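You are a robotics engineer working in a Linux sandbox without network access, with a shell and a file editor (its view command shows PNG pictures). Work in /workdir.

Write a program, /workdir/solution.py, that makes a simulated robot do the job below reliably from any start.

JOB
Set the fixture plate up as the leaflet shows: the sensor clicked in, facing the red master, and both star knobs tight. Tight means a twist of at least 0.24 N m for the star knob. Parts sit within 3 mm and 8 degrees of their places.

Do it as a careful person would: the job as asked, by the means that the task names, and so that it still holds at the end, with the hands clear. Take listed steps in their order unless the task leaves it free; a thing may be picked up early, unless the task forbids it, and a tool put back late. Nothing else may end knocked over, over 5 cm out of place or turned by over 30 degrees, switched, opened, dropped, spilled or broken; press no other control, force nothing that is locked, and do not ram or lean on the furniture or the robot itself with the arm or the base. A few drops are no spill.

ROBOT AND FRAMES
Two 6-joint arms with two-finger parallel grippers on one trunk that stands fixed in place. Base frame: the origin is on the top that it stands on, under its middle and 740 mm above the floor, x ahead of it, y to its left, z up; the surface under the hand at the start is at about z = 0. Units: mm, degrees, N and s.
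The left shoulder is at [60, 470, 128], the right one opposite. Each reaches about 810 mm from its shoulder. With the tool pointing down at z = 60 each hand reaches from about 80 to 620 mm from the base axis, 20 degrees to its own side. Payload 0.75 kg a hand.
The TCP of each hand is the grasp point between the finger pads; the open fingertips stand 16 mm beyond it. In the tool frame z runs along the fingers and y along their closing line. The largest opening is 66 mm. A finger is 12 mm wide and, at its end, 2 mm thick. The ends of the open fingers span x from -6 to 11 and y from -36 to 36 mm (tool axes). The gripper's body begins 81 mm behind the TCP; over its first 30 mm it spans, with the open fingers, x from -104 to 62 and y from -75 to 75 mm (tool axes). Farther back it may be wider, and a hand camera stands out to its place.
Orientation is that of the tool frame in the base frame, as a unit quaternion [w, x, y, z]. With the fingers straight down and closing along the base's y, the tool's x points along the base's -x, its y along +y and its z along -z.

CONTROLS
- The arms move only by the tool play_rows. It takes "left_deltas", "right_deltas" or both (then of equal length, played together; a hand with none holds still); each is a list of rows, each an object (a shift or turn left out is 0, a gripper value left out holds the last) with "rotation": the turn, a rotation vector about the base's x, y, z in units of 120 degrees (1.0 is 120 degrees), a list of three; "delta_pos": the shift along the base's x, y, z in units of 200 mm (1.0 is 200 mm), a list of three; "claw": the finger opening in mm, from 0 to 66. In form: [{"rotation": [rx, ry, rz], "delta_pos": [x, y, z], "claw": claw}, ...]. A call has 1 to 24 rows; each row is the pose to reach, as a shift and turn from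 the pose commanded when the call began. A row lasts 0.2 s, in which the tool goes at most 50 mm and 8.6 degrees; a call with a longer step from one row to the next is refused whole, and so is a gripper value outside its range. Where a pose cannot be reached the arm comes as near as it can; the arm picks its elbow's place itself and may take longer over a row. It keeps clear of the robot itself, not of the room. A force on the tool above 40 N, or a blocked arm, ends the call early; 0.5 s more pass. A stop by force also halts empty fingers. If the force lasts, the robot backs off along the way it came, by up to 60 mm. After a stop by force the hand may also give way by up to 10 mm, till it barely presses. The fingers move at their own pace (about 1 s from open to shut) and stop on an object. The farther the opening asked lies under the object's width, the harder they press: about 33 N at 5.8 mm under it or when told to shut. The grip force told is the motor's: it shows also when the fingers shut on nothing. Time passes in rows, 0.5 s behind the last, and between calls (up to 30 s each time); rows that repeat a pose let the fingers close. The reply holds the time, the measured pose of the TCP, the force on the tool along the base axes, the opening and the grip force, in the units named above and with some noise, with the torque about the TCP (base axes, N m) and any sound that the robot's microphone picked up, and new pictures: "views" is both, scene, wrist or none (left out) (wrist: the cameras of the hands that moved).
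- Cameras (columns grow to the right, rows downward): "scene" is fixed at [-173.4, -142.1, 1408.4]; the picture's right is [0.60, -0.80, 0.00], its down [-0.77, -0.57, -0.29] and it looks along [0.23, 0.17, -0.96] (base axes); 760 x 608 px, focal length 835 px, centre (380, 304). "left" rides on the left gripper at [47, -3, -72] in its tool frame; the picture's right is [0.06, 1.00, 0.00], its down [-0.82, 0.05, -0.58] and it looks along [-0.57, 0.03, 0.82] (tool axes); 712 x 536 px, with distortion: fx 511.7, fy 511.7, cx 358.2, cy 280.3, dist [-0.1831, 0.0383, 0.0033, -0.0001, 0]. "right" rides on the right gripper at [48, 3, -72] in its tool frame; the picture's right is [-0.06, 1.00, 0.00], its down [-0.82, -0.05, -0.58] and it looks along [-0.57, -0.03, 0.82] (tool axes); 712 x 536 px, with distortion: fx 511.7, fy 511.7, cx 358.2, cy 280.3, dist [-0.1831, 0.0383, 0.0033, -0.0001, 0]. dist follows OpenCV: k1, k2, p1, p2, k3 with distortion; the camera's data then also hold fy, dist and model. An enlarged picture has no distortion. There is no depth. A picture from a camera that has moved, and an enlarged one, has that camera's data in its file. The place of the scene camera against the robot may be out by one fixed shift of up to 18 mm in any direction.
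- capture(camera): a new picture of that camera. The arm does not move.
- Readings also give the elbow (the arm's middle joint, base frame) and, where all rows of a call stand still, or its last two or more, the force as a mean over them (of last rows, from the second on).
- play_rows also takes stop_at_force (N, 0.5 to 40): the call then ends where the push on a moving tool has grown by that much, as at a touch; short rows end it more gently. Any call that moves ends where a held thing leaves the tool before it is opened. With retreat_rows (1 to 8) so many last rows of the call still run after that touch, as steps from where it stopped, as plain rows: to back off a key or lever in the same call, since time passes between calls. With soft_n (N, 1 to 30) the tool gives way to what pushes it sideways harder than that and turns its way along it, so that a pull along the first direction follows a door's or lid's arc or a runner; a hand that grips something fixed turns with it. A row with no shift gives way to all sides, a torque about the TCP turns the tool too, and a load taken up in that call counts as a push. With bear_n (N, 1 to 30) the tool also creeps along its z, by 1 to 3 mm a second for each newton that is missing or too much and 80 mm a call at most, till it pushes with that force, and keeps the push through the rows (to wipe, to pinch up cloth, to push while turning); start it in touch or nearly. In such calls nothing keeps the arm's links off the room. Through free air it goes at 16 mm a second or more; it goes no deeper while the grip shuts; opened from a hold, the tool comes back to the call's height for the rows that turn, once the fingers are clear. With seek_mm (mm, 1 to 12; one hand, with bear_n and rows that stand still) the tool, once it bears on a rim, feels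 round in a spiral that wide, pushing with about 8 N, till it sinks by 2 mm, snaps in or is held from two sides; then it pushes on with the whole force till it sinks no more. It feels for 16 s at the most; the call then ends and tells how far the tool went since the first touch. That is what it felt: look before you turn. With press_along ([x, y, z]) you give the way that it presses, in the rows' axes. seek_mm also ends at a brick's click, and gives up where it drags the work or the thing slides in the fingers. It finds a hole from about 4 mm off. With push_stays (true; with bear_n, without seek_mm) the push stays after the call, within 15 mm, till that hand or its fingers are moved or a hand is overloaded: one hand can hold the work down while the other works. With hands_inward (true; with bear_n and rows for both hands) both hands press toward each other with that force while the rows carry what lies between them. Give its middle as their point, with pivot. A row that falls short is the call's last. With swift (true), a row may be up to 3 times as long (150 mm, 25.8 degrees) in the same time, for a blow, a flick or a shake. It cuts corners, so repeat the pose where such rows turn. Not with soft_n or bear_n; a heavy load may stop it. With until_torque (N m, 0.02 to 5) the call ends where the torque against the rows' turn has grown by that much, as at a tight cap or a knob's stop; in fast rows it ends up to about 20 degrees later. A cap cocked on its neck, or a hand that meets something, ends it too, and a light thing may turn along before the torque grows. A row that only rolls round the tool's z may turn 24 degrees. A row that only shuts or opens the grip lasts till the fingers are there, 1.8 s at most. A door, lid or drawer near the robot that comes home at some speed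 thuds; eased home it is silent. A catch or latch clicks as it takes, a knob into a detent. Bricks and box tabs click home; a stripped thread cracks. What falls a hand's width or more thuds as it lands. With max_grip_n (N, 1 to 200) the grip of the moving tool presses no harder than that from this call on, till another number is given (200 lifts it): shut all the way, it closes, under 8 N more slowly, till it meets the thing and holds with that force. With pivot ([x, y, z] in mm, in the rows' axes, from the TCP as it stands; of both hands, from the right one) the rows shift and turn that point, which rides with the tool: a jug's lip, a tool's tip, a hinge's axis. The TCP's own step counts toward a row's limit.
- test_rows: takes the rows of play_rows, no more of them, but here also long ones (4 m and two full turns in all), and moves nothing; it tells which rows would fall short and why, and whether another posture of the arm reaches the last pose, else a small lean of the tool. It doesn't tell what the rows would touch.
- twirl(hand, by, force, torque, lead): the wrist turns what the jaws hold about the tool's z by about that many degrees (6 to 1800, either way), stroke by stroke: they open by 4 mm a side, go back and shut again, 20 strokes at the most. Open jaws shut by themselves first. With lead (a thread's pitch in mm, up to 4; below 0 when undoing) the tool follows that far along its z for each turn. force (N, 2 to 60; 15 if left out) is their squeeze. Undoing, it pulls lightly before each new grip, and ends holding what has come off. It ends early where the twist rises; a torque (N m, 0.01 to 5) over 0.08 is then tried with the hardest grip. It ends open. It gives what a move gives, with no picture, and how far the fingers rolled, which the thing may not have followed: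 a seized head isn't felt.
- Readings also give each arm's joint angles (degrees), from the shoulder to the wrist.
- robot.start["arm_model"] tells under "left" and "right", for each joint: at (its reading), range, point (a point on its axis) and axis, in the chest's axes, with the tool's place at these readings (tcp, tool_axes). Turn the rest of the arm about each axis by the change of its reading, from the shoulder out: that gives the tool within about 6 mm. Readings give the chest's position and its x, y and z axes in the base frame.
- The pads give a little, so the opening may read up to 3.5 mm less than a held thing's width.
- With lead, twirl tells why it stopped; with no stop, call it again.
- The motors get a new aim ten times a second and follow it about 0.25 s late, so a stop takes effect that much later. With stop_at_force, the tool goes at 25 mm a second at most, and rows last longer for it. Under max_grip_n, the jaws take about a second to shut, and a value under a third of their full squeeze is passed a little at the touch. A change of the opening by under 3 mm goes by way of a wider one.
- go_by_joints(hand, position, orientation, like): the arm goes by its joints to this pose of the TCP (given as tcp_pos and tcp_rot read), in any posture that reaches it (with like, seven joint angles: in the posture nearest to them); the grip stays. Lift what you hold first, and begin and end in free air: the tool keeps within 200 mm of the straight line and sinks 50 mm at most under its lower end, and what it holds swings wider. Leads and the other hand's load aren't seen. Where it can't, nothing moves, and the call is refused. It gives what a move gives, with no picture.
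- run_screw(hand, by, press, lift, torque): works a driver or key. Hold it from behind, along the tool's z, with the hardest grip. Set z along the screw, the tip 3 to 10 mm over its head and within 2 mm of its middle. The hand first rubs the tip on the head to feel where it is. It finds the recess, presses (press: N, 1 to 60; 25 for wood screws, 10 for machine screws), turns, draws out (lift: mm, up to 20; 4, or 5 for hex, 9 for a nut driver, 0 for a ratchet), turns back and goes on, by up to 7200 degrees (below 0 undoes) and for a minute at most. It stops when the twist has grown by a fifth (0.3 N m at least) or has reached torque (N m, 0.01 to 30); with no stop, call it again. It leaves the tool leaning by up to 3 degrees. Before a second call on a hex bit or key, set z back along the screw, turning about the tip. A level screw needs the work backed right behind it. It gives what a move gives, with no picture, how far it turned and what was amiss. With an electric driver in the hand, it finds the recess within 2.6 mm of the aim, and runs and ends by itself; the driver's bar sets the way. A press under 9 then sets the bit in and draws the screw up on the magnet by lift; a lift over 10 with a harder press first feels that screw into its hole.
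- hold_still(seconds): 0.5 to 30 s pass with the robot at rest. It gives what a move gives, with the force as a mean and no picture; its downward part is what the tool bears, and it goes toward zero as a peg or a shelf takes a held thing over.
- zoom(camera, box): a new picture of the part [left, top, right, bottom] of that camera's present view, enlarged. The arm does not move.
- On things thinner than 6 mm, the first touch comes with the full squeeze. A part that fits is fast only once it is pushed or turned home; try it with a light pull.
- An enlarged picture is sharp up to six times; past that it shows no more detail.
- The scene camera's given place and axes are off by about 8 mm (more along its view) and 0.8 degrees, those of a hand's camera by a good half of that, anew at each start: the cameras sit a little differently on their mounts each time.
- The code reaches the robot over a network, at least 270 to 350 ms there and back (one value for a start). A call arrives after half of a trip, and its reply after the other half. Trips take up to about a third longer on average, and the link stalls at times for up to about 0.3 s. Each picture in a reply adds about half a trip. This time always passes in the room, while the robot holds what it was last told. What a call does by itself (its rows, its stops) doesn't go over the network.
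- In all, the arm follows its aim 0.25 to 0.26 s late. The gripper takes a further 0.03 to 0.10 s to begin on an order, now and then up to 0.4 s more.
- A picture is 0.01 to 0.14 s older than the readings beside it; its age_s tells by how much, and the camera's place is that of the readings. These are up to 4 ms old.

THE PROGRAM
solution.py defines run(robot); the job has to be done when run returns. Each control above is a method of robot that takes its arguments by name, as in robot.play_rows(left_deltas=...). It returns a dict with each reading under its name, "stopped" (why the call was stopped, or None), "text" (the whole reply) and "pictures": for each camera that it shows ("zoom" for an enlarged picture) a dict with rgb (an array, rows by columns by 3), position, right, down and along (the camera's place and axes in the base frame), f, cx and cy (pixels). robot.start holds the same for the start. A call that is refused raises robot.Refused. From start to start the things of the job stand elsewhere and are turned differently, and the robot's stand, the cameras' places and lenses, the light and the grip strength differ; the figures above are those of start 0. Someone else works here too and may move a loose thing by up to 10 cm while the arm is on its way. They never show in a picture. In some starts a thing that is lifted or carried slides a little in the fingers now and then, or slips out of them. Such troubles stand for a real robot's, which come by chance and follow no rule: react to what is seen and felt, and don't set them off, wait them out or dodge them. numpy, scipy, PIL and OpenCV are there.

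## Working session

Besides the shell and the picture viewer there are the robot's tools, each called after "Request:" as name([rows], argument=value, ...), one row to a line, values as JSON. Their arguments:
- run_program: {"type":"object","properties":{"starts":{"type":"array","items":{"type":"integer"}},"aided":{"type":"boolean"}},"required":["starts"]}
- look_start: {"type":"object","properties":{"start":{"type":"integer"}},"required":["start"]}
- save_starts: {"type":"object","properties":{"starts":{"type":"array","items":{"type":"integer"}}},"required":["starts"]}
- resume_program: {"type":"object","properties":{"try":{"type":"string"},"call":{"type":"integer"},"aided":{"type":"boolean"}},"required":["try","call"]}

Start 0 reads:
clock: 0.0
left_tcp_pos: [354.7, 289.7, 246.9]
left_tcp_rot: [-0.006, 0.001, 1.0, 0.004]
left_contact_force: [-0.4, 0.4, 0.0]
left_ft_torque: [-0.03, -0.03, 0.01]
left_width: 65.8
left_grasp_force: 0.0
left_joint angles: [31.5, -2.0, 0.0, 88.8, 0.0, 94.1, 31.3]
left_elbow: [103.6, 444.8, 432.2]
right_tcp_pos: [346.2, -69.8, 244.6]
right_tcp_rot: [-0.005, -0.003, 1.0, -0.007]
right_contact_force: [-0.4, -0.1, 0.3]
right_ft_torque: [0.01, -0.04, -0.02]
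right_width: 66.0
right_grasp_force: 0.0
right_joint angles: [54.4, 32.3, 0.0, 39.3, 0.0, 109.4, 54.1]
right_elbow: [181.4, -298.0, 351.9]
chest position: [-0.0, -0.0, 127.9]
chest axes: [[1.0, 0.0, 0.0], [0.0, 1.0, 0.0], [0.0, 0.0, 1.0]]
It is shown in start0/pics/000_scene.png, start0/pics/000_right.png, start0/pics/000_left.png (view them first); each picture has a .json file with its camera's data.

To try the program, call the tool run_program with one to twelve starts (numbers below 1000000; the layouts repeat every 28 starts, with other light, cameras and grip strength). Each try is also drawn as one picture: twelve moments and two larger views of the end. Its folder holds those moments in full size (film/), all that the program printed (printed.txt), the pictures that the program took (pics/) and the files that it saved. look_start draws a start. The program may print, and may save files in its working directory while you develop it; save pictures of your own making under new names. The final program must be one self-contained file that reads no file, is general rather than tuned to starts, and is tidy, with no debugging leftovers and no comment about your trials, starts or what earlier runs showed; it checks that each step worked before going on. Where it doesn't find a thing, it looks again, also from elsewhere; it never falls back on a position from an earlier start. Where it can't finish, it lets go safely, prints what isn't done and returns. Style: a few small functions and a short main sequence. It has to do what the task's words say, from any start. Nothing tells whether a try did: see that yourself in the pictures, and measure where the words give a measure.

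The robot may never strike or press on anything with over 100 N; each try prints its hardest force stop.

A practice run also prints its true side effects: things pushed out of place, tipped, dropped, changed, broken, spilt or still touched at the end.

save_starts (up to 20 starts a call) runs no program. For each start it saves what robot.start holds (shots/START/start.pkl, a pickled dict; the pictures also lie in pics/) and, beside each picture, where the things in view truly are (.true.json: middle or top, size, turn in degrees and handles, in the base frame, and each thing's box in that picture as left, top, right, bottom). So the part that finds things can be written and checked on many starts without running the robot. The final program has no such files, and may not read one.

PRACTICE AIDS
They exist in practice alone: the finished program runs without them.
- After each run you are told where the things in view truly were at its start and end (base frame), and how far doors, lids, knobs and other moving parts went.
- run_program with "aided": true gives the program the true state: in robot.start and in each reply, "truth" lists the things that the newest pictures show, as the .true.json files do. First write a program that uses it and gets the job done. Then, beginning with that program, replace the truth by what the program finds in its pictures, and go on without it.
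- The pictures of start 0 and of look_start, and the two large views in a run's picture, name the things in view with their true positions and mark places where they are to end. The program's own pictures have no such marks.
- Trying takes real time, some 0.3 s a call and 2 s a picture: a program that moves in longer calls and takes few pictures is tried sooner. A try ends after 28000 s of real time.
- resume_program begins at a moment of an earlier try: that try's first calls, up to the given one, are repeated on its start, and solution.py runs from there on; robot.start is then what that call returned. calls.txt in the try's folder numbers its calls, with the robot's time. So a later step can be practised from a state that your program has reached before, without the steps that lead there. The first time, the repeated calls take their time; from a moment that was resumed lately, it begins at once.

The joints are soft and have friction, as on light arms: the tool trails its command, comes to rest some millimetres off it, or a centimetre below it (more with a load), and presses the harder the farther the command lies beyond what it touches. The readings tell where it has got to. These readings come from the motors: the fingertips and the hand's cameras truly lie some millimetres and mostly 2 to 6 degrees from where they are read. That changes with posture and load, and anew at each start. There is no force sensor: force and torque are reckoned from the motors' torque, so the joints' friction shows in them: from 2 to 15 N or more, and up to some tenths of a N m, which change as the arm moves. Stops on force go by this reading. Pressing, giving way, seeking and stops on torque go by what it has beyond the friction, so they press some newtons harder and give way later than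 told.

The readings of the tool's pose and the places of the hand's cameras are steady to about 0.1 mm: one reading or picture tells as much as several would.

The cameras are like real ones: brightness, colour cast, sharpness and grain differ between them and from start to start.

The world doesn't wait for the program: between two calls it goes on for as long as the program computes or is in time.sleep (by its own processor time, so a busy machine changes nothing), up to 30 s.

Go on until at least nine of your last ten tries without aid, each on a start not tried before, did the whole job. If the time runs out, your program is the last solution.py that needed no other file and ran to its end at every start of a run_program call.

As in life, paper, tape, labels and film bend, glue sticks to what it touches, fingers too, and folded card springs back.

```bash
cd /workdir; ls -laR . | head -50; cat start0/pics/*.json; nproc; free -g; python3 -c "import cv2,scipy,numpy;print(cv2.__version__,scipy.__version__,numpy.__version__)"; pip list 2>/dev/null
```

```text
.:
total 16
drwxr-xr-x  4 agent agent 4096 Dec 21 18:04 .
drwxr-xr-x 22 root  root  4096 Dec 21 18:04 ..
drwxr-xr-x  2 agent agent 4096 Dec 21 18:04 pics
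drwxr-xr-x  3 agent agent 4096 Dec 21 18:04 start0

./pics:
total 8
drwxr-xr-x 2 agent agent 4096 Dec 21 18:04 .
drwxr-xr-x 4 agent agent 4096 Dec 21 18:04 ..

./start0:
total 12
drwxr-xr-x 3 agent agent 4096 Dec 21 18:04 .
drwxr-xr-x 4 agent agent 4096 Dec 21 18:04 ..
drwxr-xr-x 2 agent agent 4096 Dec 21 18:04 pics

./start0/pics:
total 1504
drwxr-xr-x 2 agent agent   4096 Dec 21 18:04 .
drwxr-xr-x 3 agent agent   4096 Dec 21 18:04 ..
-rw-r--r-- 1 agent agent    274 Jan  1  1970 000_left.json
-rw-r--r-- 1 agent agent 412630 Jan  1  1970 000_left.png
-rw-r--r-- 1 agent agent    275 Jan  1  1970 000_right.json
-rw-r--r-- 1 agent agent 436379 Jan  1  1970 000_right.png
-rw-r--r-- 1 agent agent    198 Jan  1  1970 000_scene.json
-rw-r--r-- 1 agent agent 665885 Jan  1  1970 000_scene.png
{"position": [308.1, 286.1, 319.3], "right": [-0.0592, 0.9982, 0.0098], "down": [0.8235, 0.0432, 0.5657], "along": [0.5643, 0.0415, -0.8245], "f": 511.7, "cx": 358.2, "cy": 280.3, "fy": 511.7, "dist": [-0.1831, 0.0383, 0.0033, -0.0001, 0], "model": "radial", "age_s": 0.029}{"position": [299.4, -66.8, 316.9], "right": [0.0527, 0.9985, -0.0146], "down": [0.8229, -0.0352, 0.5671], "along": [0.5658, -0.0419, -0.8235], "f": 511.7, "cx": 358.2, "cy": 280.3, "fy": 511.7, "dist": [-0.1831, 0.0383, 0.0033, -0.0001, 0], "model": "radial", "age_s": 0.05}{"position": [-173.4, -142.1, 1408.4], "right": [0.5976, -0.8018, 0.0], "down": [-0.7673, -0.5718, -0.2904], "along": [0.2328, 0.1735, -0.9569], "f": 835.2, "cx": 380.0, "cy": 304.0, "age_s": 0.052}2
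               total        used        free      shared  buff/cache   available
Mem:               3           0           3           0           0           3
Swap:              0           0           0
4.12.0 1.16.1 2.3.5
```

View /workdir/start0/pics/000_scene.png

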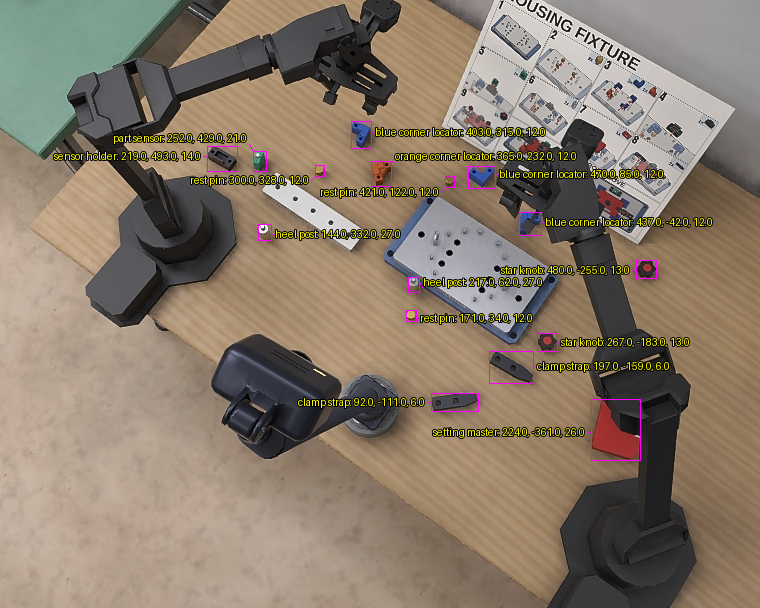

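View /workdir/start0/pics/000_right.png

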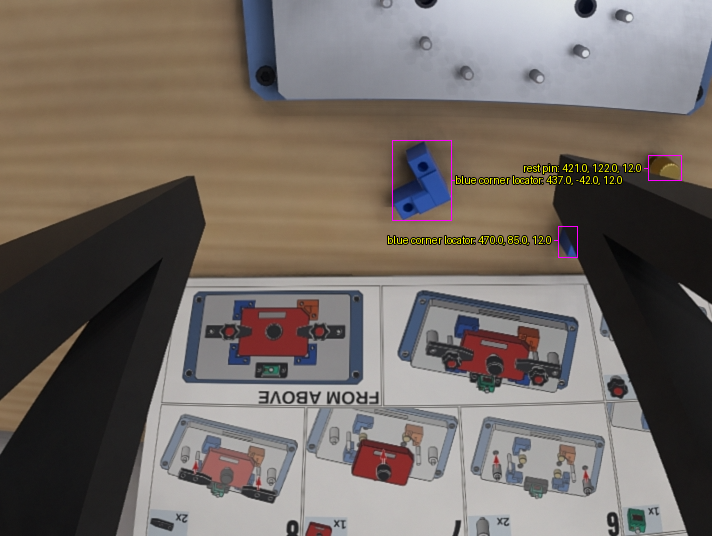

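View /workdir/start0/pics/000_left.png

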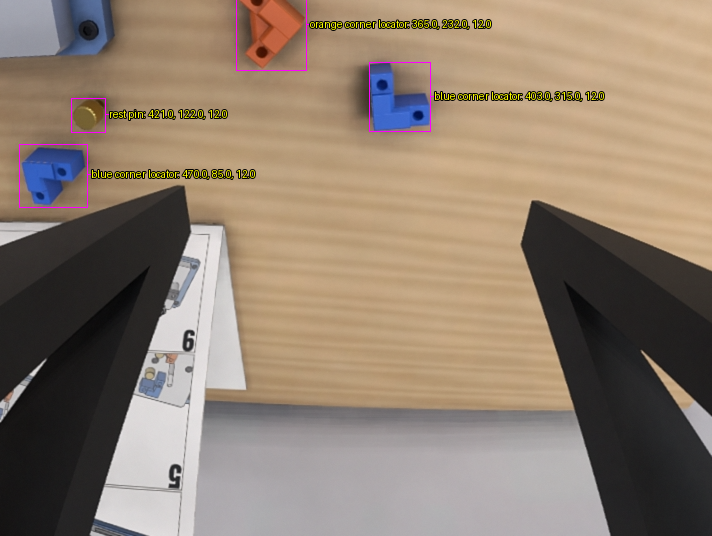

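Request:
save_starts(starts=[0,1,2,3,4,5,6,7,8,9,10,11,12,13,14,15,16,17,18,19])

```text
shots/0: start.pkl, pics/000_scene.true.json, pics/000_right.true.json, pics/000_left.true.json
shots/1: start.pkl, pics/000_scene.true.json, pics/000_right.true.json, pics/000_left.true.json
shots/2: start.pkl, pics/000_scene.true.json, pics/000_right.true.json, pics/000_left.true.json
shots/3: start.pkl, pics/000_scene.true.json, pics/000_right.true.json, pics/000_left.true.json
shots/4: start.pkl, pics/000_scene.true.json, pics/000_right.true.json, pics/000_left.true.json
shots/5: start.pkl, pics/000_scene.true.json, pics/000_right.true.json, pics/000_left.true.json
shots/6: start.pkl, pics/000_scene.true.json, pics/000_right.true.json, pics/000_left.true.json
shots/7: start.pkl, pics/000_scene.true.json, pics/000_right.true.json, pics/000_left.true.json
shots/8: start.pkl, pics/000_scene.true.json, pics/000_right.true.json, pics/000_left.true.json
shots/9: start.pkl, pics/000_scene.true.json, pics/000_right.true.json, pics/000_left.true.json
shots/10: start.pkl, pics/000_scene.true.json, pics/000_right.true.json, pics/000_left.true.json
shots/11: start.pkl, pics/000_scene.true.json, pics/000_right.true.json, pics/000_left.true.json
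shots/12: start.pkl, pics/000_scene.true.json, pics/000_right.true.json, pics/000_left.true.json
shots/13: start.pkl, pics/000_scene.true.json, pics/000_right.true.json, pics/000_left.true.json
shots/14: start.pkl, pics/000_scene.true.json, pics/000_right.true.json, pics/000_left.true.json
shots/15: start.pkl, pics/000_scene.true.json, pics/000_right.true.json, pics/000_left.true.json
shots/16: start.pkl, pics/000_scene.true.json, pics/000_right.true.json, pics/000_left.true.json
shots/17: start.pkl, pics/000_scene.true.json, pics/000_right.true.json, pics/000_left.true.json
shots/18: start.pkl, pics/000_scene.true.json, pics/000_right.true.json, pics/000_left.true.json
shots/19: start.pkl, pics/000_scene.true.json, pics/000_right.true.json, pics/000_left.true.json
```

Request:
look_start(start=1)

```text
clock: 0.0
left_tcp_pos: [351.6, 226.1, 246.1]
left_tcp_rot: [-0.006, 0.002, 1.0, 0.005]
left_contact_force: [0.0, 0.5, -0.3]
left_ft_torque: [0.02, 0.05, 0.0]
left_width: 65.9
left_grasp_force: 0.1
left_joint angles: [40.0, 4.8, 0.0, 80.7, 0.0, 95.5, 39.8]
left_elbow: [123.5, 418.0, 422.8]
right_tcp_pos: [337.4, -104.7, 270.0]
right_tcp_rot: [-0.005, -0.003, 1.0, -0.006]
right_contact_force: [-0.7, 0.1, 0.5]
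right_ft_torque: [-0.01, 0.01, 0.03]
right_width: 66.0
right_grasp_force: 0.0
right_joint angles: [52.8, 24.0, 0.0, 48.1, 0.1, 108.8, 52.5]
right_elbow: [166.6, -328.2, 376.8]
chest position: [0.0, 0.2, 128.2]
chest axes: [[1.0, 0.0, 0.0], [0.0, 1.0, 0.0], [0.0, 0.0, 1.0]]
pictures: runs/002_start1/pics/000_scene.png, runs/002_start1/pics/000_right.png, runs/002_start1/pics/000_left.png
```

```bash
cd /workdir; ls -R shots/0 runs; cat shots/0/pics/000_scene.true.json; python3 -c "
import pickle
d=pickle.load(open('shots/0/start.pkl','rb'))
for k,v in d.items():
    if k=='pictures':
        for c,p in v.items(): print(c,{a:(b if a!='rgb' else b.shape) for a,b in p.items()})
    else: print(k,':',v)
"
```

```text
runs:
002_start1

runs/002_start1:
pics

runs/002_start1/pics:
000_left.json
000_left.png
000_right.json
000_right.png
000_scene.json
000_scene.png

shots/0:
pics
start.pkl

shots/0/pics:
000_left.json
000_left.png
000_left.true.json
000_right.json
000_right.png
000_right.true.json
000_scene.json
000_scene.png
000_scene.true.json
{"time_s": 0.0, "things": [{"name": "rest pin", "centre": [171.0, 34.0, 12.0], "size": [16.0, 16.0, 24.0], "yaw": 150.0, "tilt": 0, "foot_top_z": [0.0, 24.0], "box": [406, 310, 416, 321]}, {"name": "rest pin", "centre": [300.0, 328.0, 12.0], "size": [16.0, 16.0, 24.0], "yaw": -37.0, "tilt": 0, "foot_top_z": [0.0, 24.0], "box": [315, 165, 324, 176]}, {"name": "rest pin", "centre": [421.0, 122.0, 12.0], "size": [16.0, 16.0, 24.0], "yaw": 123.0, "tilt": 0, "foot_top_z": [0.0, 24.0], "box": [445, 176, 454, 187]}, {"name": "heel post", "centre": [144.0, 332.0, 27.0], "size": [18.0, 18.0, 54.0], "yaw": -8.0, "tilt": 0, "foot_top_z": [0.0, 54.0], "box": [258, 224, 271, 240]}, {"name": "heel post", "centre": [217.0, 62.0, 27.0], "size": [18.0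, 18.0, 54.0], "yaw": 45.0, "tilt": 0, "foot_top_z": [0.0, 54.0], "box": [408, 277, 419, 292]}, {"name": "orange corner locator", "centre": [365.0, 232.0, 12.0], "size": [34.0, 34.0, 24.0], "yaw": -130.0, "tilt": 0, "foot_top_z": [0.0, 24.0], "box": [371, 161, 391, 186]}, {"name": "blue corner locator", "centre": [437.0, -42.0, 12.0], "size": [34.0, 34.0, 24.0], "yaw": -150.0, "tilt": 0, "foot_top_z": [0.0, 24.0], "box": [519, 212, 541, 235]}, {"name": "blue corner locator", "centre": [403.0, 315.0, 12.0], "size": [34.0, 34.0, 24.0], "yaw": 99.0, "tilt": 0, "foot_top_z": [0.0, 24.0], "box": [351, 121, 371, 148]}, {"name": "blue corner locator", "centre": [470.0, 85.0, 12.0], "size": [34.0, 34.0, 24.0], "yaw": -4.0, "tilt": 0, "foot_top_z": [0.0, 24.0], "box": [468, 166, 495, 188]}, {"name": "sensor holder", "centre": [219.0, 493.0, 14.0], "size": [50.0, 24.0, 27.0], "yaw": 94.0, "tilt": 0, "foot_top_z": [0.0, 27.0], "box": [207, 146, 237, 171]}, {"name": "setting master", "centre": [224.0, -361.0, 26.0], "size": [110.0, 80.0, 52.0], "yaw": 18.0, "tilt": 0, "foot_top_z": [0.0, 52.0], "box": [591, 399, 640, 460]}, {"name": "clamp strap", "centre": [197.0, -159.0, 6.0], "size": [76.0, 22.0, 12.0], "yaw": -86.0, "tilt": 0, "foot_top_z": [0.0, 12.0], "box": [489, 351, 533, 383]}, {"name": "clamp strap", "centre": [92.0, -111.0, 6.0], "size": [76.0, 22.0, 12.0], "yaw": -46.0, "tilt": 0, "foot_top_z": [0.0, 12.0], "box": [431, 393, 478, 411]}, {"name": "part sensor", "centre": [252.0, 429.0, 21.0], "size": [24.0, 13.0, 41.0], "yaw": -165.0, "tilt": 0, "foot_top_z": [0.0, 41.0], "box": [253, 151, 266, 171]}, {"name": "star knob", "centre": [267.0, -183.0, 13.0], "size": [32.0, 28.0, 25.0], "yaw": 6.0, "tilt": 0, "foot_top_z": [0.0, 25.0], "box": [537, 333, 557, 351]}, {"name": "star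 knob", "centre": [480.0, -255.0, 13.0], "size": [32.0, 28.0, 25.0], "yaw": 180.0, "tilt": 0, "foot_top_z": [0.0, 25.0], "box": [636, 260, 656, 278]}]}stopped : None
text : clock: 0.0
left_tcp_pos: [354.7, 289.7, 246.9]
left_tcp_rot: [-0.006, 0.001, 1.0, 0.004]
left_contact_force: [-0.4, 0.4, 0.0]
left_ft_torque: [-0.03, -0.03, 0.01]
left_width: 65.8
left_grasp_force: 0.0
left_joint angles: [31.5, -2.0, 0.0, 88.8, 0.0, 94.1, 31.3]
left_elbow: [103.6, 444.8, 432.2]
right_tcp_pos: [346.2, -69.8, 244.6]
right_tcp_rot: [-0.005, -0.003, 1.0, -0.007]
right_contact_force: [-0.4, -0.1, 0.3]
right_ft_torque: [0.01, -0.04, -0.02]
right_width: 66.0
right_grasp_force: 0.0
right_joint angles: [54.4, 32.3, 0.0, 39.3, 0.0, 109.4, 54.1]
right_elbow: [181.4, -298.0, 351.9]
chest position: [-0.0, -0.0, 127.9]
chest axes: [[1.0, 0.0, 0.0], [0.0, 1.0, 0.0], [0.0, 0.0, 1.0]]
clock : 0.0
left_tcp_pos : [354.7, 289.7, 246.9]
left_tcp_rot : [-0.006, 0.001, 1.0, 0.004]
left_contact_force : [-0.4, 0.4, 0.0]
left_ft_torque : [-0.03, -0.03, 0.01]
left_width : 65.8
left_grasp_force : 0.0
left_joint angles : [31.5, -2.0, 0.0, 88.8, 0.0, 94.1, 31.3]
left_elbow : [103.6, 444.8, 432.2]
right_tcp_pos : [346.2, -69.8, 244.6]
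right_tcp_rot : [-0.005, -0.003, 1.0, -0.007]
right_contact_force : [-0.4, -0.1, 0.3]
right_ft_torque : [0.01, -0.04, -0.02]
right_width : 66.0
right_grasp_force : 0.0
right_joint angles : [54.4, 32.3, 0.0, 39.3, 0.0, 109.4, 54.1]
right_elbow : [181.4, -298.0, 351.9]
chest position : [-0.0, -0.0, 127.9]
chest axes : [[1.0, 0.0, 0.0], [0.0, 1.0, 0.0], [0.0, 0.0, 1.0]]
scene {'position': array([-173.4, -142.1, 1408.4]), 'right': array([ 0.5976, -0.8018,  0.    ]), 'down': array([-0.7673, -0.5718, -0.2904]), 'along': array([ 0.2328,  0.1735, -0.9569]), 'f': 835.2, 'cx': 380.0, 'cy': 304.0, 'age_s': 0.052, 'rgb': (608, 760, 3)}
right {'position': array([299.4, -66.8, 316.9]), 'right': array([ 0.0527,  0.9985, -0.0146]), 'down': array([ 0.8229, -0.0352,  0.5671]), 'along': array([ 0.5658, -0.0419, -0.8235]), 'f': 511.7, 'cx': 358.2, 'cy': 280.3, 'fy': 511.7, 'dist': array([-1.831e-01,  3.830e-02,  3.300e-03, -1.000e-04,  0.000e+00]), 'model': 'radial', 'age_s': 0.05, 'rgb': (536, 712, 3)}
left {'position': array([308.1, 286.1, 319.3]), 'right': array([-0.0592,  0.9982,  0.0098]), 'down': array([0.8235, 0.0432, 0.5657]), 'along': array([ 0.5643,  0.0415, -0.8245]), 'f': 511.7, 'cx': 358.2, 'cy': 280.3, 'fy': 511.7, 'dist': array([-1.831e-01,  3.830e-02,  3.300e-03, -1.000e-04,  0.000e+00]), 'model': 'radial', 'age_s': 0.029, 'rgb': (536, 712, 3)}
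arm_model : {'left': {'at': [31.46, -2.01, 0.0, 88.82, -0.04, 94.06, 31.34], 'range': [[-175.0, 175.0], [-104.0, 70.0], [0.0, 0.0], [2.0, 178.0], [-175.0, 175.0], [-105.0, 126.0], [-175.0, 175.0]], 'point': [[60.0, 470.0, -48.0], [60.0, 470.0, 0.0], [60.0, 470.0, 0.0], [101.8, 444.4, 301.9], [272.1, 340.2, 313.1], [357.3, 288.1, 318.7], [355.9, 289.0, 213.9]], 'axis': [[0.0, 0.0, -1.0], [0.522, 0.853, 0.0], [0.0, 0.0, 0.0], [0.522, 0.853, 0.0], [-0.8516, 0.5212, -0.0557], [0.5219, 0.853, 0.0006], [0.0126, -0.0084, 0.9999]], 'slides': [False, False, False, False, False, False, False], 'tcp': [354.8, 289.8, 118.9], 'tool_axes': [[-0.9999, 0.0013, 0.0118], [0.0014, 1.0, 0.0084], [-0.0118, 0.0084, -0.9999]]}, 'right': {'at': [54.43, 32.34, 0.0, 39.26, 0.03, 109.44, 54.06], 'range': [[-175.0, 175.0], [-104.0, 70.0], [0.0, 0.0], [2.0, 178.0], [-175.0, 175.0], [-105.0, 126.0], [-175.0, 175.0]], 'point': [[60.0, -470.0, -48.0], [60.0, -470.0, 0.0], [60.0, -470.0, 0.0], [182.6, -298.5, 221.7], [293.0, -144.2, 284.8], [348.2, -67.0, 316.4], [347.0, -68.5, 211.6]], 'axis': [[0.0, 0.0, 1.0], [-0.8134, 0.5817, 0.0], [0.0, 0.0, 0.0], [-0.8134, 0.5817, 0.0], [0.5519, 0.7718, 0.3157], [-0.8135, 0.5815, 0.0004], [-0.011, -0.0146, -0.9998]], 'slides': [False, False, False, False, False, False, False], 'tcp': [346.1, -69.9, 116.6], 'tool_axes': [[-0.9999, -0.0058, 0.0102], [-0.006, 0.9999, -0.0145], [-0.0102, -0.0146, -0.9998]]}}
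```

View /workdir/runs/002_start1/pics/000_scene.png

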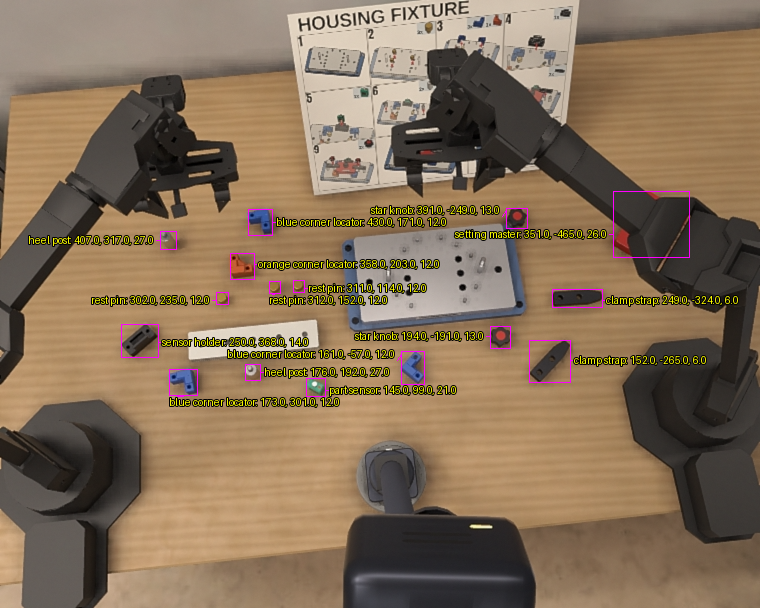

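```bash
cd /workdir; cat > solution.py <<'EOF'
import numpy as np
def run(robot):
    s=robot.start
    print({k:v for k,v in s.items() if k not in('pictures','text','arm_model')})
    rows_l=[{"delta_pos":[-0.0*i/8,1.0*i/8,0.3*i/8]} for i in range(1,9)]
    rows_r=[{"delta_pos":[0.3*i/10,-2.0*i/10,0.3*i/10]} for i in range(1,11)]
    rows_l+= [rows_l[-1]]*2
    r=robot.play_rows(left_deltas=rows_l,right_deltas=rows_r,views="both")
    print(r['text'])
    for box in ([280,0,430,120],[400,0,590,130],[290,80,440,200],[400,80,590,200],[340,210,535,340],[110,290,330,400],[480,280,620,390],[190,190,330,310]):
        r=robot.zoom(camera="scene",box=box)
        print(r['text'])
        print({k:(v if k!='rgb' else v.shape) for k,v in r['pictures']['zoom'].items()})
EOF
```

```text
(no output)
```

Request:
run_program(starts=[1], aided=true)

```text
start 1: the program ran to its end; ended at 8 s after 9 calls; force stops 0; side effects: none; picture: runs/003_start1/film.png
truly, at the start (base frame, mm): rest pin middle [312.0, 152.0, 12.0], turned -72.0 degrees; rest pin middle [302.0, 235.0, 12.0], turned -27.0 degrees; rest pin middle [311.0, 114.0, 12.0], turned 123.0 degrees; heel post middle [176.0, 192.0, 27.0], turned -150.0 degrees; heel post middle [407.0, 317.0, 27.0], turned -117.0 degrees; orange corner locator middle [358.0, 203.0, 12.0], turned -88.0 degrees; blue corner locator middle [430.0, 171.0, 12.0], turned 92.0 degrees; blue corner locator middle [173.0, 301.0, 12.0], turned 97.0 degrees; blue corner locator middle [161.0, -57.0, 12.0], turned -136.0 degrees; sensor holder middle [250.0, 368.0, 14.0], turned 128.0 degrees; setting master middle [351.0, -465.0, 26.0], turned -40.0 degrees; clamp strap middle [249.0, -324.0, 6.0], turned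 -92.0 degrees; clamp strap middle [152.0, -265.0, 6.0], turned -50.0 degrees; part sensor middle [145.0, 99.0, 21.0], turned -124.0 degrees; star knob middle [194.0, -191.0, 13.0], turned -70.0 degrees; star knob middle [391.0, -249.0, 13.0], turned -28.0 degrees
truly, at the end (base frame, mm): rest pin middle [312.0, 152.0, 12.0], turned -72.0 degrees; rest pin middle [302.0, 235.0, 12.0], turned -27.0 degrees; rest pin middle [311.0, 114.0, 12.0], turned 123.0 degrees; heel post middle [176.0, 192.0, 27.0], turned -150.0 degrees; heel post middle [407.0, 317.0, 27.0], turned -117.0 degrees; orange corner locator middle [358.0, 203.0, 12.0], turned -88.0 degrees; blue corner locator middle [430.0, 171.0, 12.0], turned 92.0 degrees; blue corner locator middle [173.0, 301.0, 12.0], turned 97.0 degrees; blue corner locator middle [161.0, -57.0, 12.0], turned -136.0 degrees; sensor holder middle [250.0, 368.0, 14.0], turned 128.0 degrees; setting master middle [351.0, -465.0, 26.0], turned -40.0 degrees; clamp strap middle [249.0, -324.0, 6.0], turned -92.0 degrees; clamp strap middle [152.0, -265.0, 6.0], turned -50.0 degrees; part sensor middle [145.0, 99.0, 21.0], turned -124.0 degrees; star knob middle [194.0, -191.0, 13.0], turned -70.0 degrees; star knob middle [391.0, -249.0, 13.0], turned -28.0 degrees
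, 128.2]
chest axes: [[1.0, 0.0, 0.0], [0.0, 1.0, 0.0], [0.0, 0.0, 1.0]]
5.07 times; it has an f, cx and cy of its own
{'position': array([-110.5,   24. , 1105.4]), 'right': array([-0.1003, -0.995 ,  0.    ]), 'down': array([-0.9451,  0.0952, -0.3127]), 'along': array([ 0.3112, -0.0314, -0.9498]), 'f': 3736.1, 'cx': 506.7, 'cy': 1540.3, 'age_s': 0.035, 'rgb': (608, 760, 3)}
4.00 times; it has an f, cx and cy of its own
{'position': array([-110.5,   24. , 1105.4]), 'right': array([-0.1003, -0.995 ,  0.    ]), 'down': array([-0.9451,  0.0952, -0.3127]), 'along': array([ 0.3112, -0.0314, -0.9498]), 'f': 2949.5, 'cx': -80.0, 'cy': 1216.0, 'age_s': 0.026, 'rgb': (608, 760, 3)}
5.07 times; it has an f, cx and cy of its own
{'position': array([-110.5,   24. , 1105.4]), 'right': array([-0.1003, -0.995 ,  0.    ]), 'down': array([-0.9451,  0.0952, -0.3127]), 'along': array([ 0.3112, -0.0314, -0.9498]), 'f': 3736.1, 'cx': 456.0, 'cy': 1134.9, 'age_s': 0.04, 'rgb': (608, 760, 3)}
4.00 times; it has an f, cx and cy of its own
{'position': array([-110.5,   24. , 1105.4]), 'right': array([-0.1003, -0.995 ,  0.    ]), 'down': array([-0.9451,  0.0952, -0.3127]), 'along': array([ 0.3112, -0.0314, -0.9498]), 'f': 2949.5, 'cx': -80.0, 'cy': 960.0, 'age_s': 0.041, 'rgb': (608, 760, 3)}
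3.90 times; it has an f, cx and cy of its own
{'position': array([-110.5,   24. , 1105.4]), 'right': array([-0.1003, -0.995 ,  0.    ]), 'down': array([-0.9451,  0.0952, -0.3127]), 'along': array([ 0.3112, -0.0314, -0.9498]), 'f': 2873.9, 'cx': 155.9, 'cy': 417.0, 'age_s': 0.042, 'rgb': (608, 760, 3)}
3.45 times; it has an f, cx and cy of its own
{'position': array([-110.5,   24. , 1105.4]), 'right': array([-0.1003, -0.995 ,  0.    ]), 'down': array([-0.9451,  0.0952, -0.3127]), 'along': array([ 0.3112, -0.0314, -0.9498]), 'f': 2547.3, 'cx': 932.7, 'cy': 162.4, 'age_s': 0.023, 'rgb': (608, 760, 3)}
5.43 times; it has an f, cx and cy of its own
{'position': array([-110.5,   24. , 1105.4]), 'right': array([-0.1003, -0.995 ,  0.    ]), 'down': array([-0.9451,  0.0952, -0.3127]), 'along': array([ 0.3112, -0.0314, -0.9498]), 'f': 4002.9, 'cx': -542.9, 'cy': 135.7, 'age_s': 0.037, 'rgb': (608, 760, 3)}
5.07 times; it has an f, cx and cy of its own
{'position': array([-110.5,   24. , 1105.4]), 'right': array([-0.1003, -0.995 ,  0.    ]), 'down': array([-0.9451,  0.0952, -0.3127]), 'along': array([ 0.3112, -0.0314, -0.9498]), 'f': 3736.1, 'cx': 988.0, 'cy': 577.6, 'age_s': 0.035, 'rgb': (608, 760, 3)}
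```

```bash
cd /workdir; ls runs/003_start1 runs/003_start1/*/; cat runs/003_start1/calls.txt; head -c 2500 runs/003_start1/printed.txt
```

```text
runs/003_start1:
calls.txt
film
film.png
pics
printed.txt
solution.py

runs/003_start1/film/:
00_0s.png
01_0s.png
02_3s.png
03_3s.png
04_3s.png
05_3s.png
06_8s.png
07_8s.png
08_8s.png
09_8s.png
10_8s.png
11_8s.png

runs/003_start1/pics/:
000_left.json
000_left.png
000_right.json
000_right.png
000_scene.json
000_scene.png
001_left.json
001_left.png
001_right.json
001_right.png
001_scene.json
001_scene.png
002_zoom.json
002_zoom.png
003_zoom.json
003_zoom.png
004_zoom.json
004_zoom.png
005_zoom.json
005_zoom.png
006_zoom.json
006_zoom.png
007_zoom.json
007_zoom.png
008_zoom.json
008_zoom.png
009_zoom.json
009_zoom.png
1 2.8 s play_rows
2 3.8 s zoom
3 4.4 s zoom
4 4.9 s zoom
5 5.5 s zoom
6 6.1 s zoom
7 6.7 s zoom
8 7.3 s zoom
9 7.9 s zoom
{'stopped': None, 'clock': 0.0, 'left_tcp_pos': [351.6, 226.1, 246.1], 'left_tcp_rot': [-0.006, 0.002, 1.0, 0.005], 'left_contact_force': [0.0, 0.5, -0.3], 'left_ft_torque': [0.02, 0.05, 0.0], 'left_width': 65.9, 'left_grasp_force': 0.1, 'left_joint angles': [40.0, 4.8, 0.0, 80.7, 0.0, 95.5, 39.8], 'left_elbow': [123.5, 418.0, 422.8], 'right_tcp_pos': [337.4, -104.7, 270.0], 'right_tcp_rot': [-0.005, -0.003, 1.0, -0.006], 'right_contact_force': [-0.7, 0.1, 0.5], 'right_ft_torque': [-0.01, 0.01, 0.03], 'right_width': 66.0, 'right_grasp_force': 0.0, 'right_joint angles': [52.8, 24.0, 0.0, 48.1, 0.1, 108.8, 52.5], 'right_elbow': [166.6, -328.2, 376.8], 'chest position': [0.0, 0.2, 128.2], 'chest axes': [[1.0, 0.0, 0.0], [0.0, 1.0, 0.0], [0.0, 0.0, 1.0]], 'truth': [{'name': 'rest pin', 'centre': [312.0, 152.0, 12.0], 'size': [16.0, 16.0, 24.0], 'yaw': -72.0, 'tilt': 0, 'foot_top_z': [0.0, 24.0]},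 {'name': 'rest pin', 'centre': [302.0, 235.0, 12.0], 'size': [16.0, 16.0, 24.0], 'yaw': -27.0, 'tilt': 0, 'foot_top_z': [0.0, 24.0]}, {'name': 'rest pin', 'centre': [311.0, 114.0, 12.0], 'size': [16.0, 16.0, 24.0], 'yaw': 123.0, 'tilt': 0, 'foot_top_z': [0.0, 24.0]}, {'name': 'heel post', 'centre': [176.0, 192.0, 27.0], 'size': [18.0, 18.0, 54.0], 'yaw': -150.0, 'tilt': 0, 'foot_top_z': [0.0, 54.0]}, {'name': 'heel post', 'centre': [407.0, 317.0, 27.0], 'size': [18.0, 18.0, 54.0], 'yaw': -117.0, 'tilt': 0, 'foot_top_z': [0.0, 54.0]}, {'name': 'orange corner locator', 'centre': [358.0, 203.0, 12.0], 'size': [34.0, 34.0, 24.0], 'yaw': -88.0, 'tilt': 0, 'foot_top_z': [0.0, 24.0]}, {'name': 'blue corner locator', 'centre': [430.0, 171.0, 12.0], 'size': [34.0, 34.0, 24.0], 'yaw': 92.0, 'tilt': 0, 'foot_top_z': [0.0, 24.0]}, {'name': 'blue corner locator', 'centre': [173.0, 301.0, 12.0], 'size': [34.0, 34.0, 24.0], 'yaw': 97.0, 'tilt': 0, 'foot_top_z': [0.0, 24.0]}, {'name': 'blue corner locator', 'centre': [161.0, -57.0, 12.0], 'size': [34.0, 34.0, 24.0], 'yaw': -136.0, 'tilt': 0, 'foot_top_z': [0.0, 24.0]}, {'name': 'sensor holder', 'centre': [250.0, 368.0, 14.0], 'size': [50.0, 24.0, 27.0], 'yaw': 128.0, 'tilt': 0, 'foot_top_z': [0.0, 27.0]}, {'name': 'setting master', 'centre': [351.0, -465.0, 26.0], 'size': [110.0, 80.0, 52.0], 'yaw': -40.0, 'tilt': 0, 'foot_top_z': [0.0, 52.0]}, {'name': 'clamp strap', 'centre': [249.0, -324.0, 6.0], 'size': [76.0, 22.0, 12.0], 'yaw': -92.0, 'tilt': 0, 'foot_top_z': [0.0, 12.0]}, {'name': 'clamp strap', 'centre': [152.0, -265.0, 6.0],
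```

View /workdir/runs/003_start1/film.png

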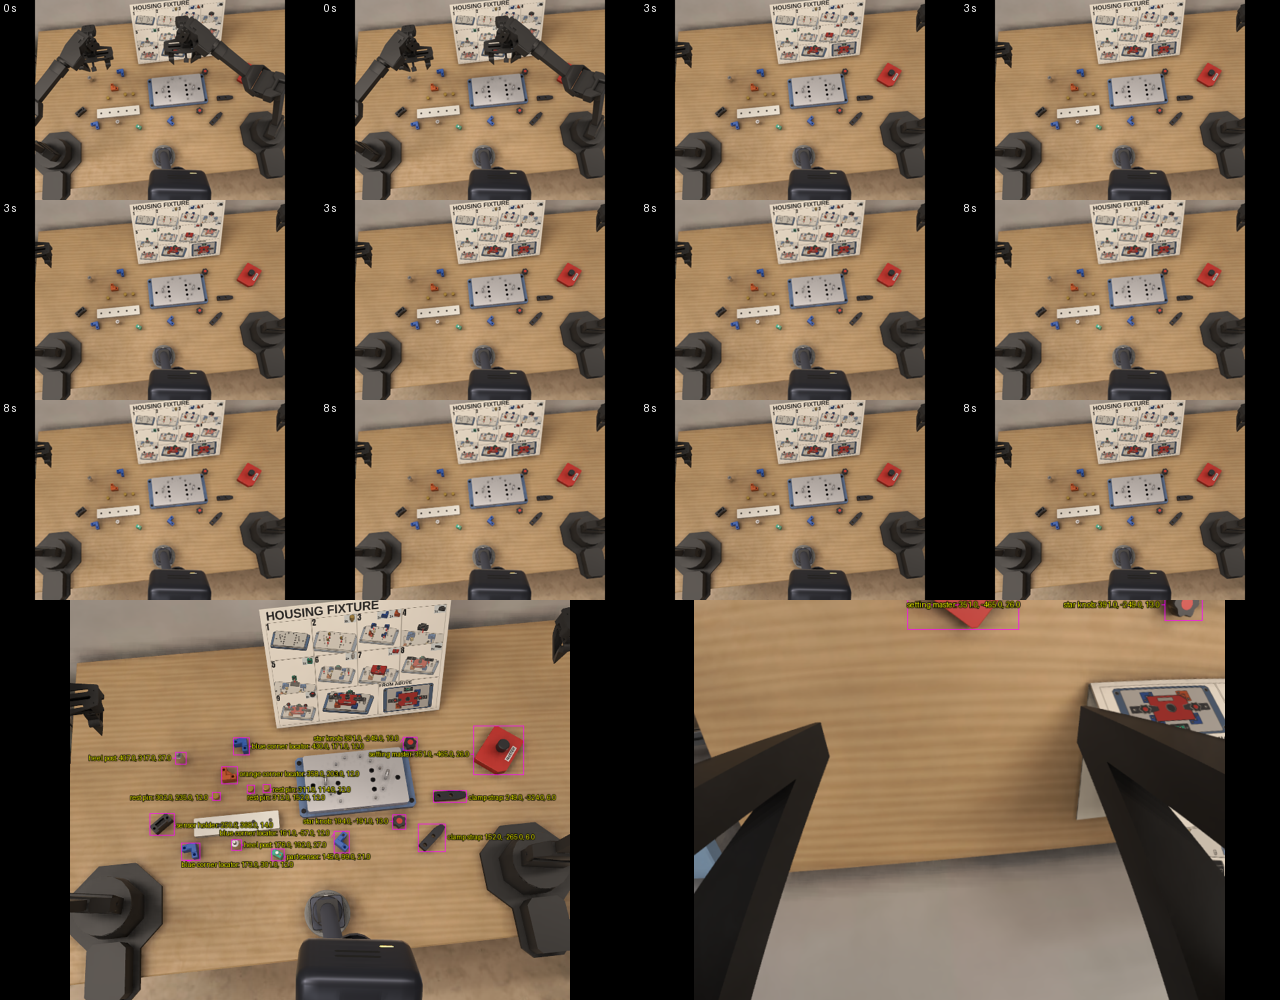

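View /workdir/runs/003_start1/pics/002_zoom.png

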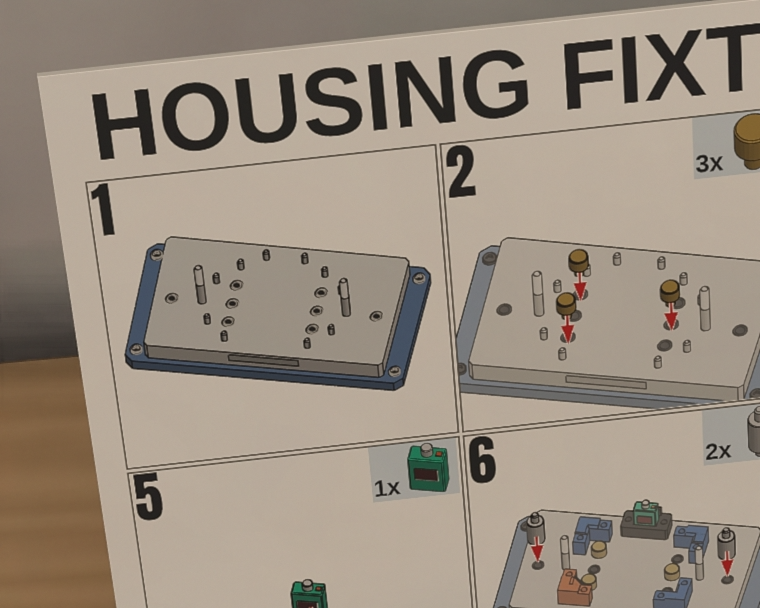

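View /workdir/runs/003_start1/pics/003_zoom.png

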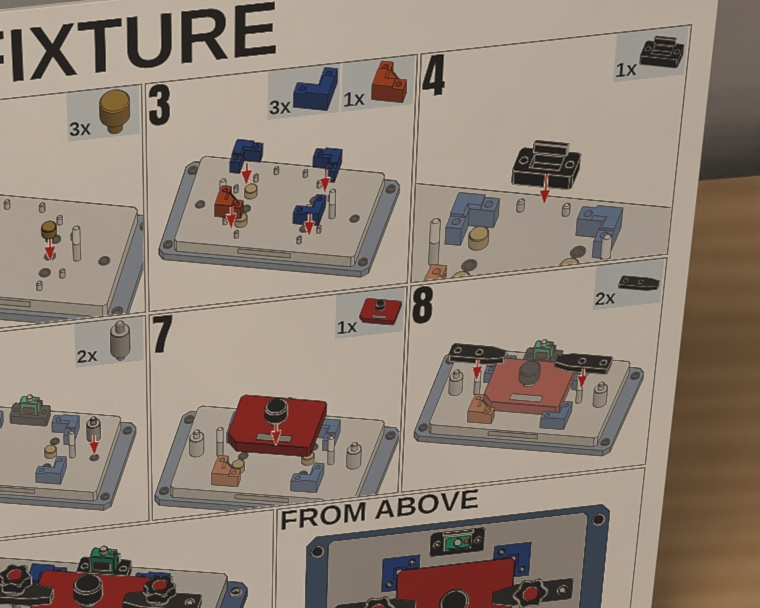

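View /workdir/runs/003_start1/pics/004_zoom.png

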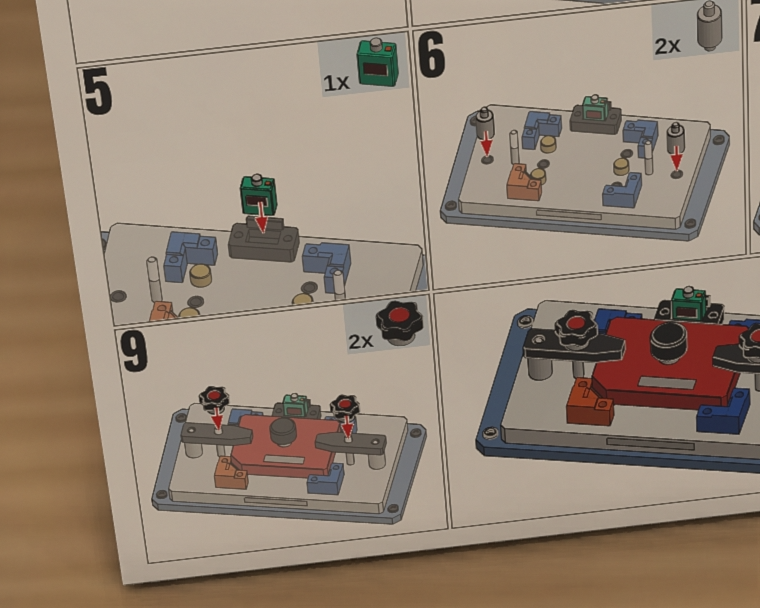

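View /workdir/runs/003_start1/pics/005_zoom.png

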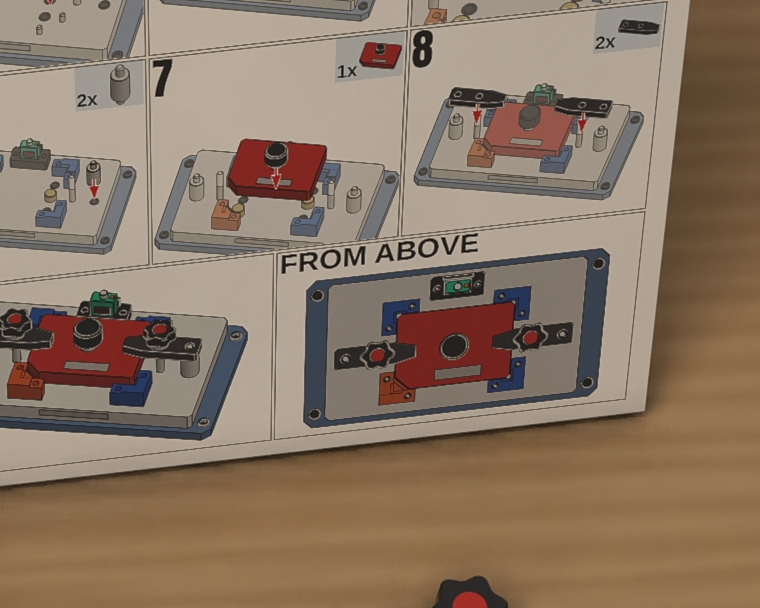

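View /workdir/runs/003_start1/pics/006_zoom.png

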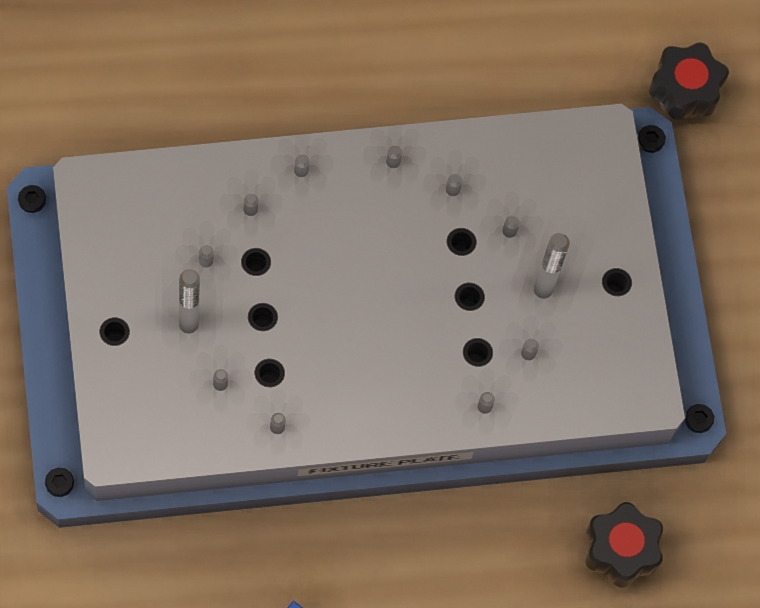

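View /workdir/runs/003_start1/pics/007_zoom.png

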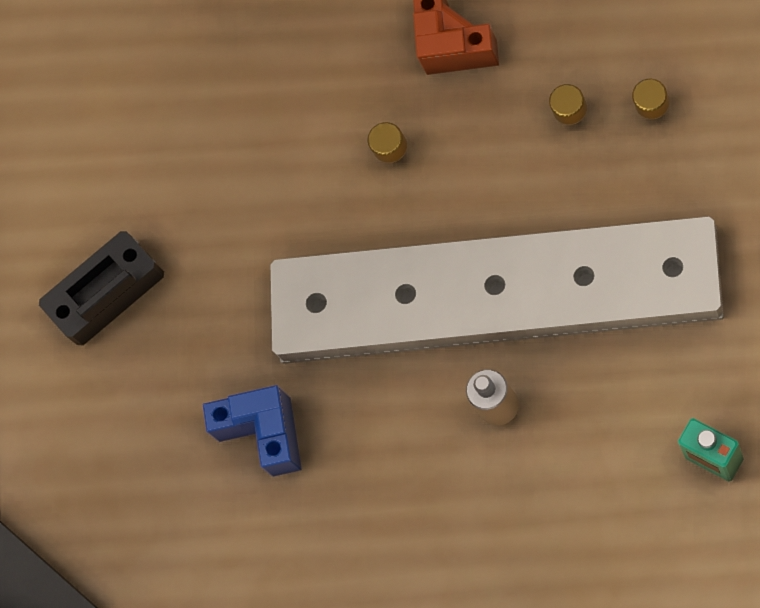

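View /workdir/runs/003_start1/pics/008_zoom.png

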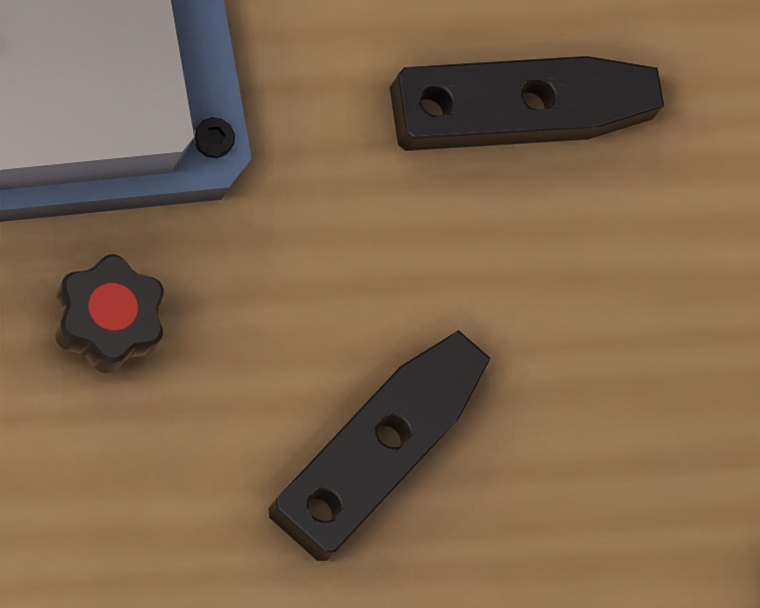

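View /workdir/runs/003_start1/pics/009_zoom.png

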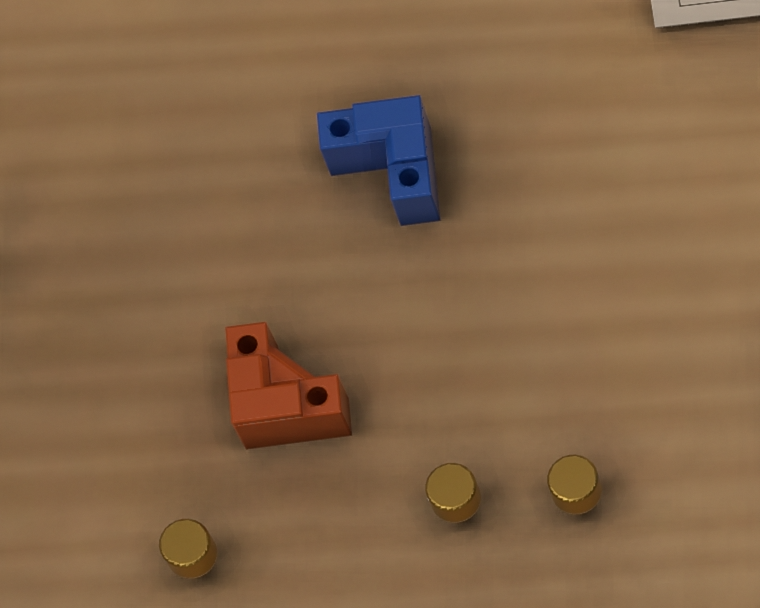

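Request:
save_starts(starts=[28,29,30,31,32,33,34,35,36,37,38,39,40,41,42,43,44,45,46,47])

```text
shots/28: start.pkl, pics/000_scene.true.json, pics/000_right.true.json, pics/000_left.true.json
shots/29: start.pkl, pics/000_scene.true.json, pics/000_right.true.json, pics/000_left.true.json
shots/30: start.pkl, pics/000_scene.true.json, pics/000_right.true.json, pics/000_left.true.json
shots/31: start.pkl, pics/000_scene.true.json, pics/000_right.true.json, pics/000_left.true.json
shots/32: start.pkl, pics/000_scene.true.json, pics/000_right.true.json, pics/000_left.true.json
shots/33: start.pkl, pics/000_scene.true.json, pics/000_right.true.json, pics/000_left.true.json
shots/34: start.pkl, pics/000_scene.true.json, pics/000_right.true.json, pics/000_left.true.json
shots/35: start.pkl, pics/000_scene.true.json, pics/000_right.true.json, pics/000_left.true.json
shots/36: start.pkl, pics/000_scene.true.json, pics/000_right.true.json, pics/000_left.true.json
shots/37: start.pkl, pics/000_scene.true.json, pics/000_right.true.json, pics/000_left.true.json
shots/38: start.pkl, pics/000_scene.true.json, pics/000_right.true.json, pics/000_left.true.json
shots/39: start.pkl, pics/000_scene.true.json, pics/000_right.true.json, pics/000_left.true.json
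shots/40: start.pkl, pics/000_scene.true.json, pics/000_right.true.json, pics/000_left.true.json
shots/41: start.pkl, pics/000_scene.true.json, pics/000_right.true.json, pics/000_left.true.json
shots/42: start.pkl, pics/000_scene.true.json, pics/000_right.true.json, pics/000_left.true.json
shots/43: start.pkl, pics/000_scene.true.json, pics/000_right.true.json, pics/000_left.true.json
shots/44: start.pkl, pics/000_scene.true.json, pics/000_right.true.json, pics/000_left.true.json
shots/45: start.pkl, pics/000_scene.true.json, pics/000_right.true.json, pics/000_left.true.json
shots/46: start.pkl, pics/000_scene.true.json, pics/000_right.true.json, pics/000_left.true.json
shots/47: start.pkl, pics/000_scene.true.json, pics/000_right.true.json, pics/000_left.true.json
```

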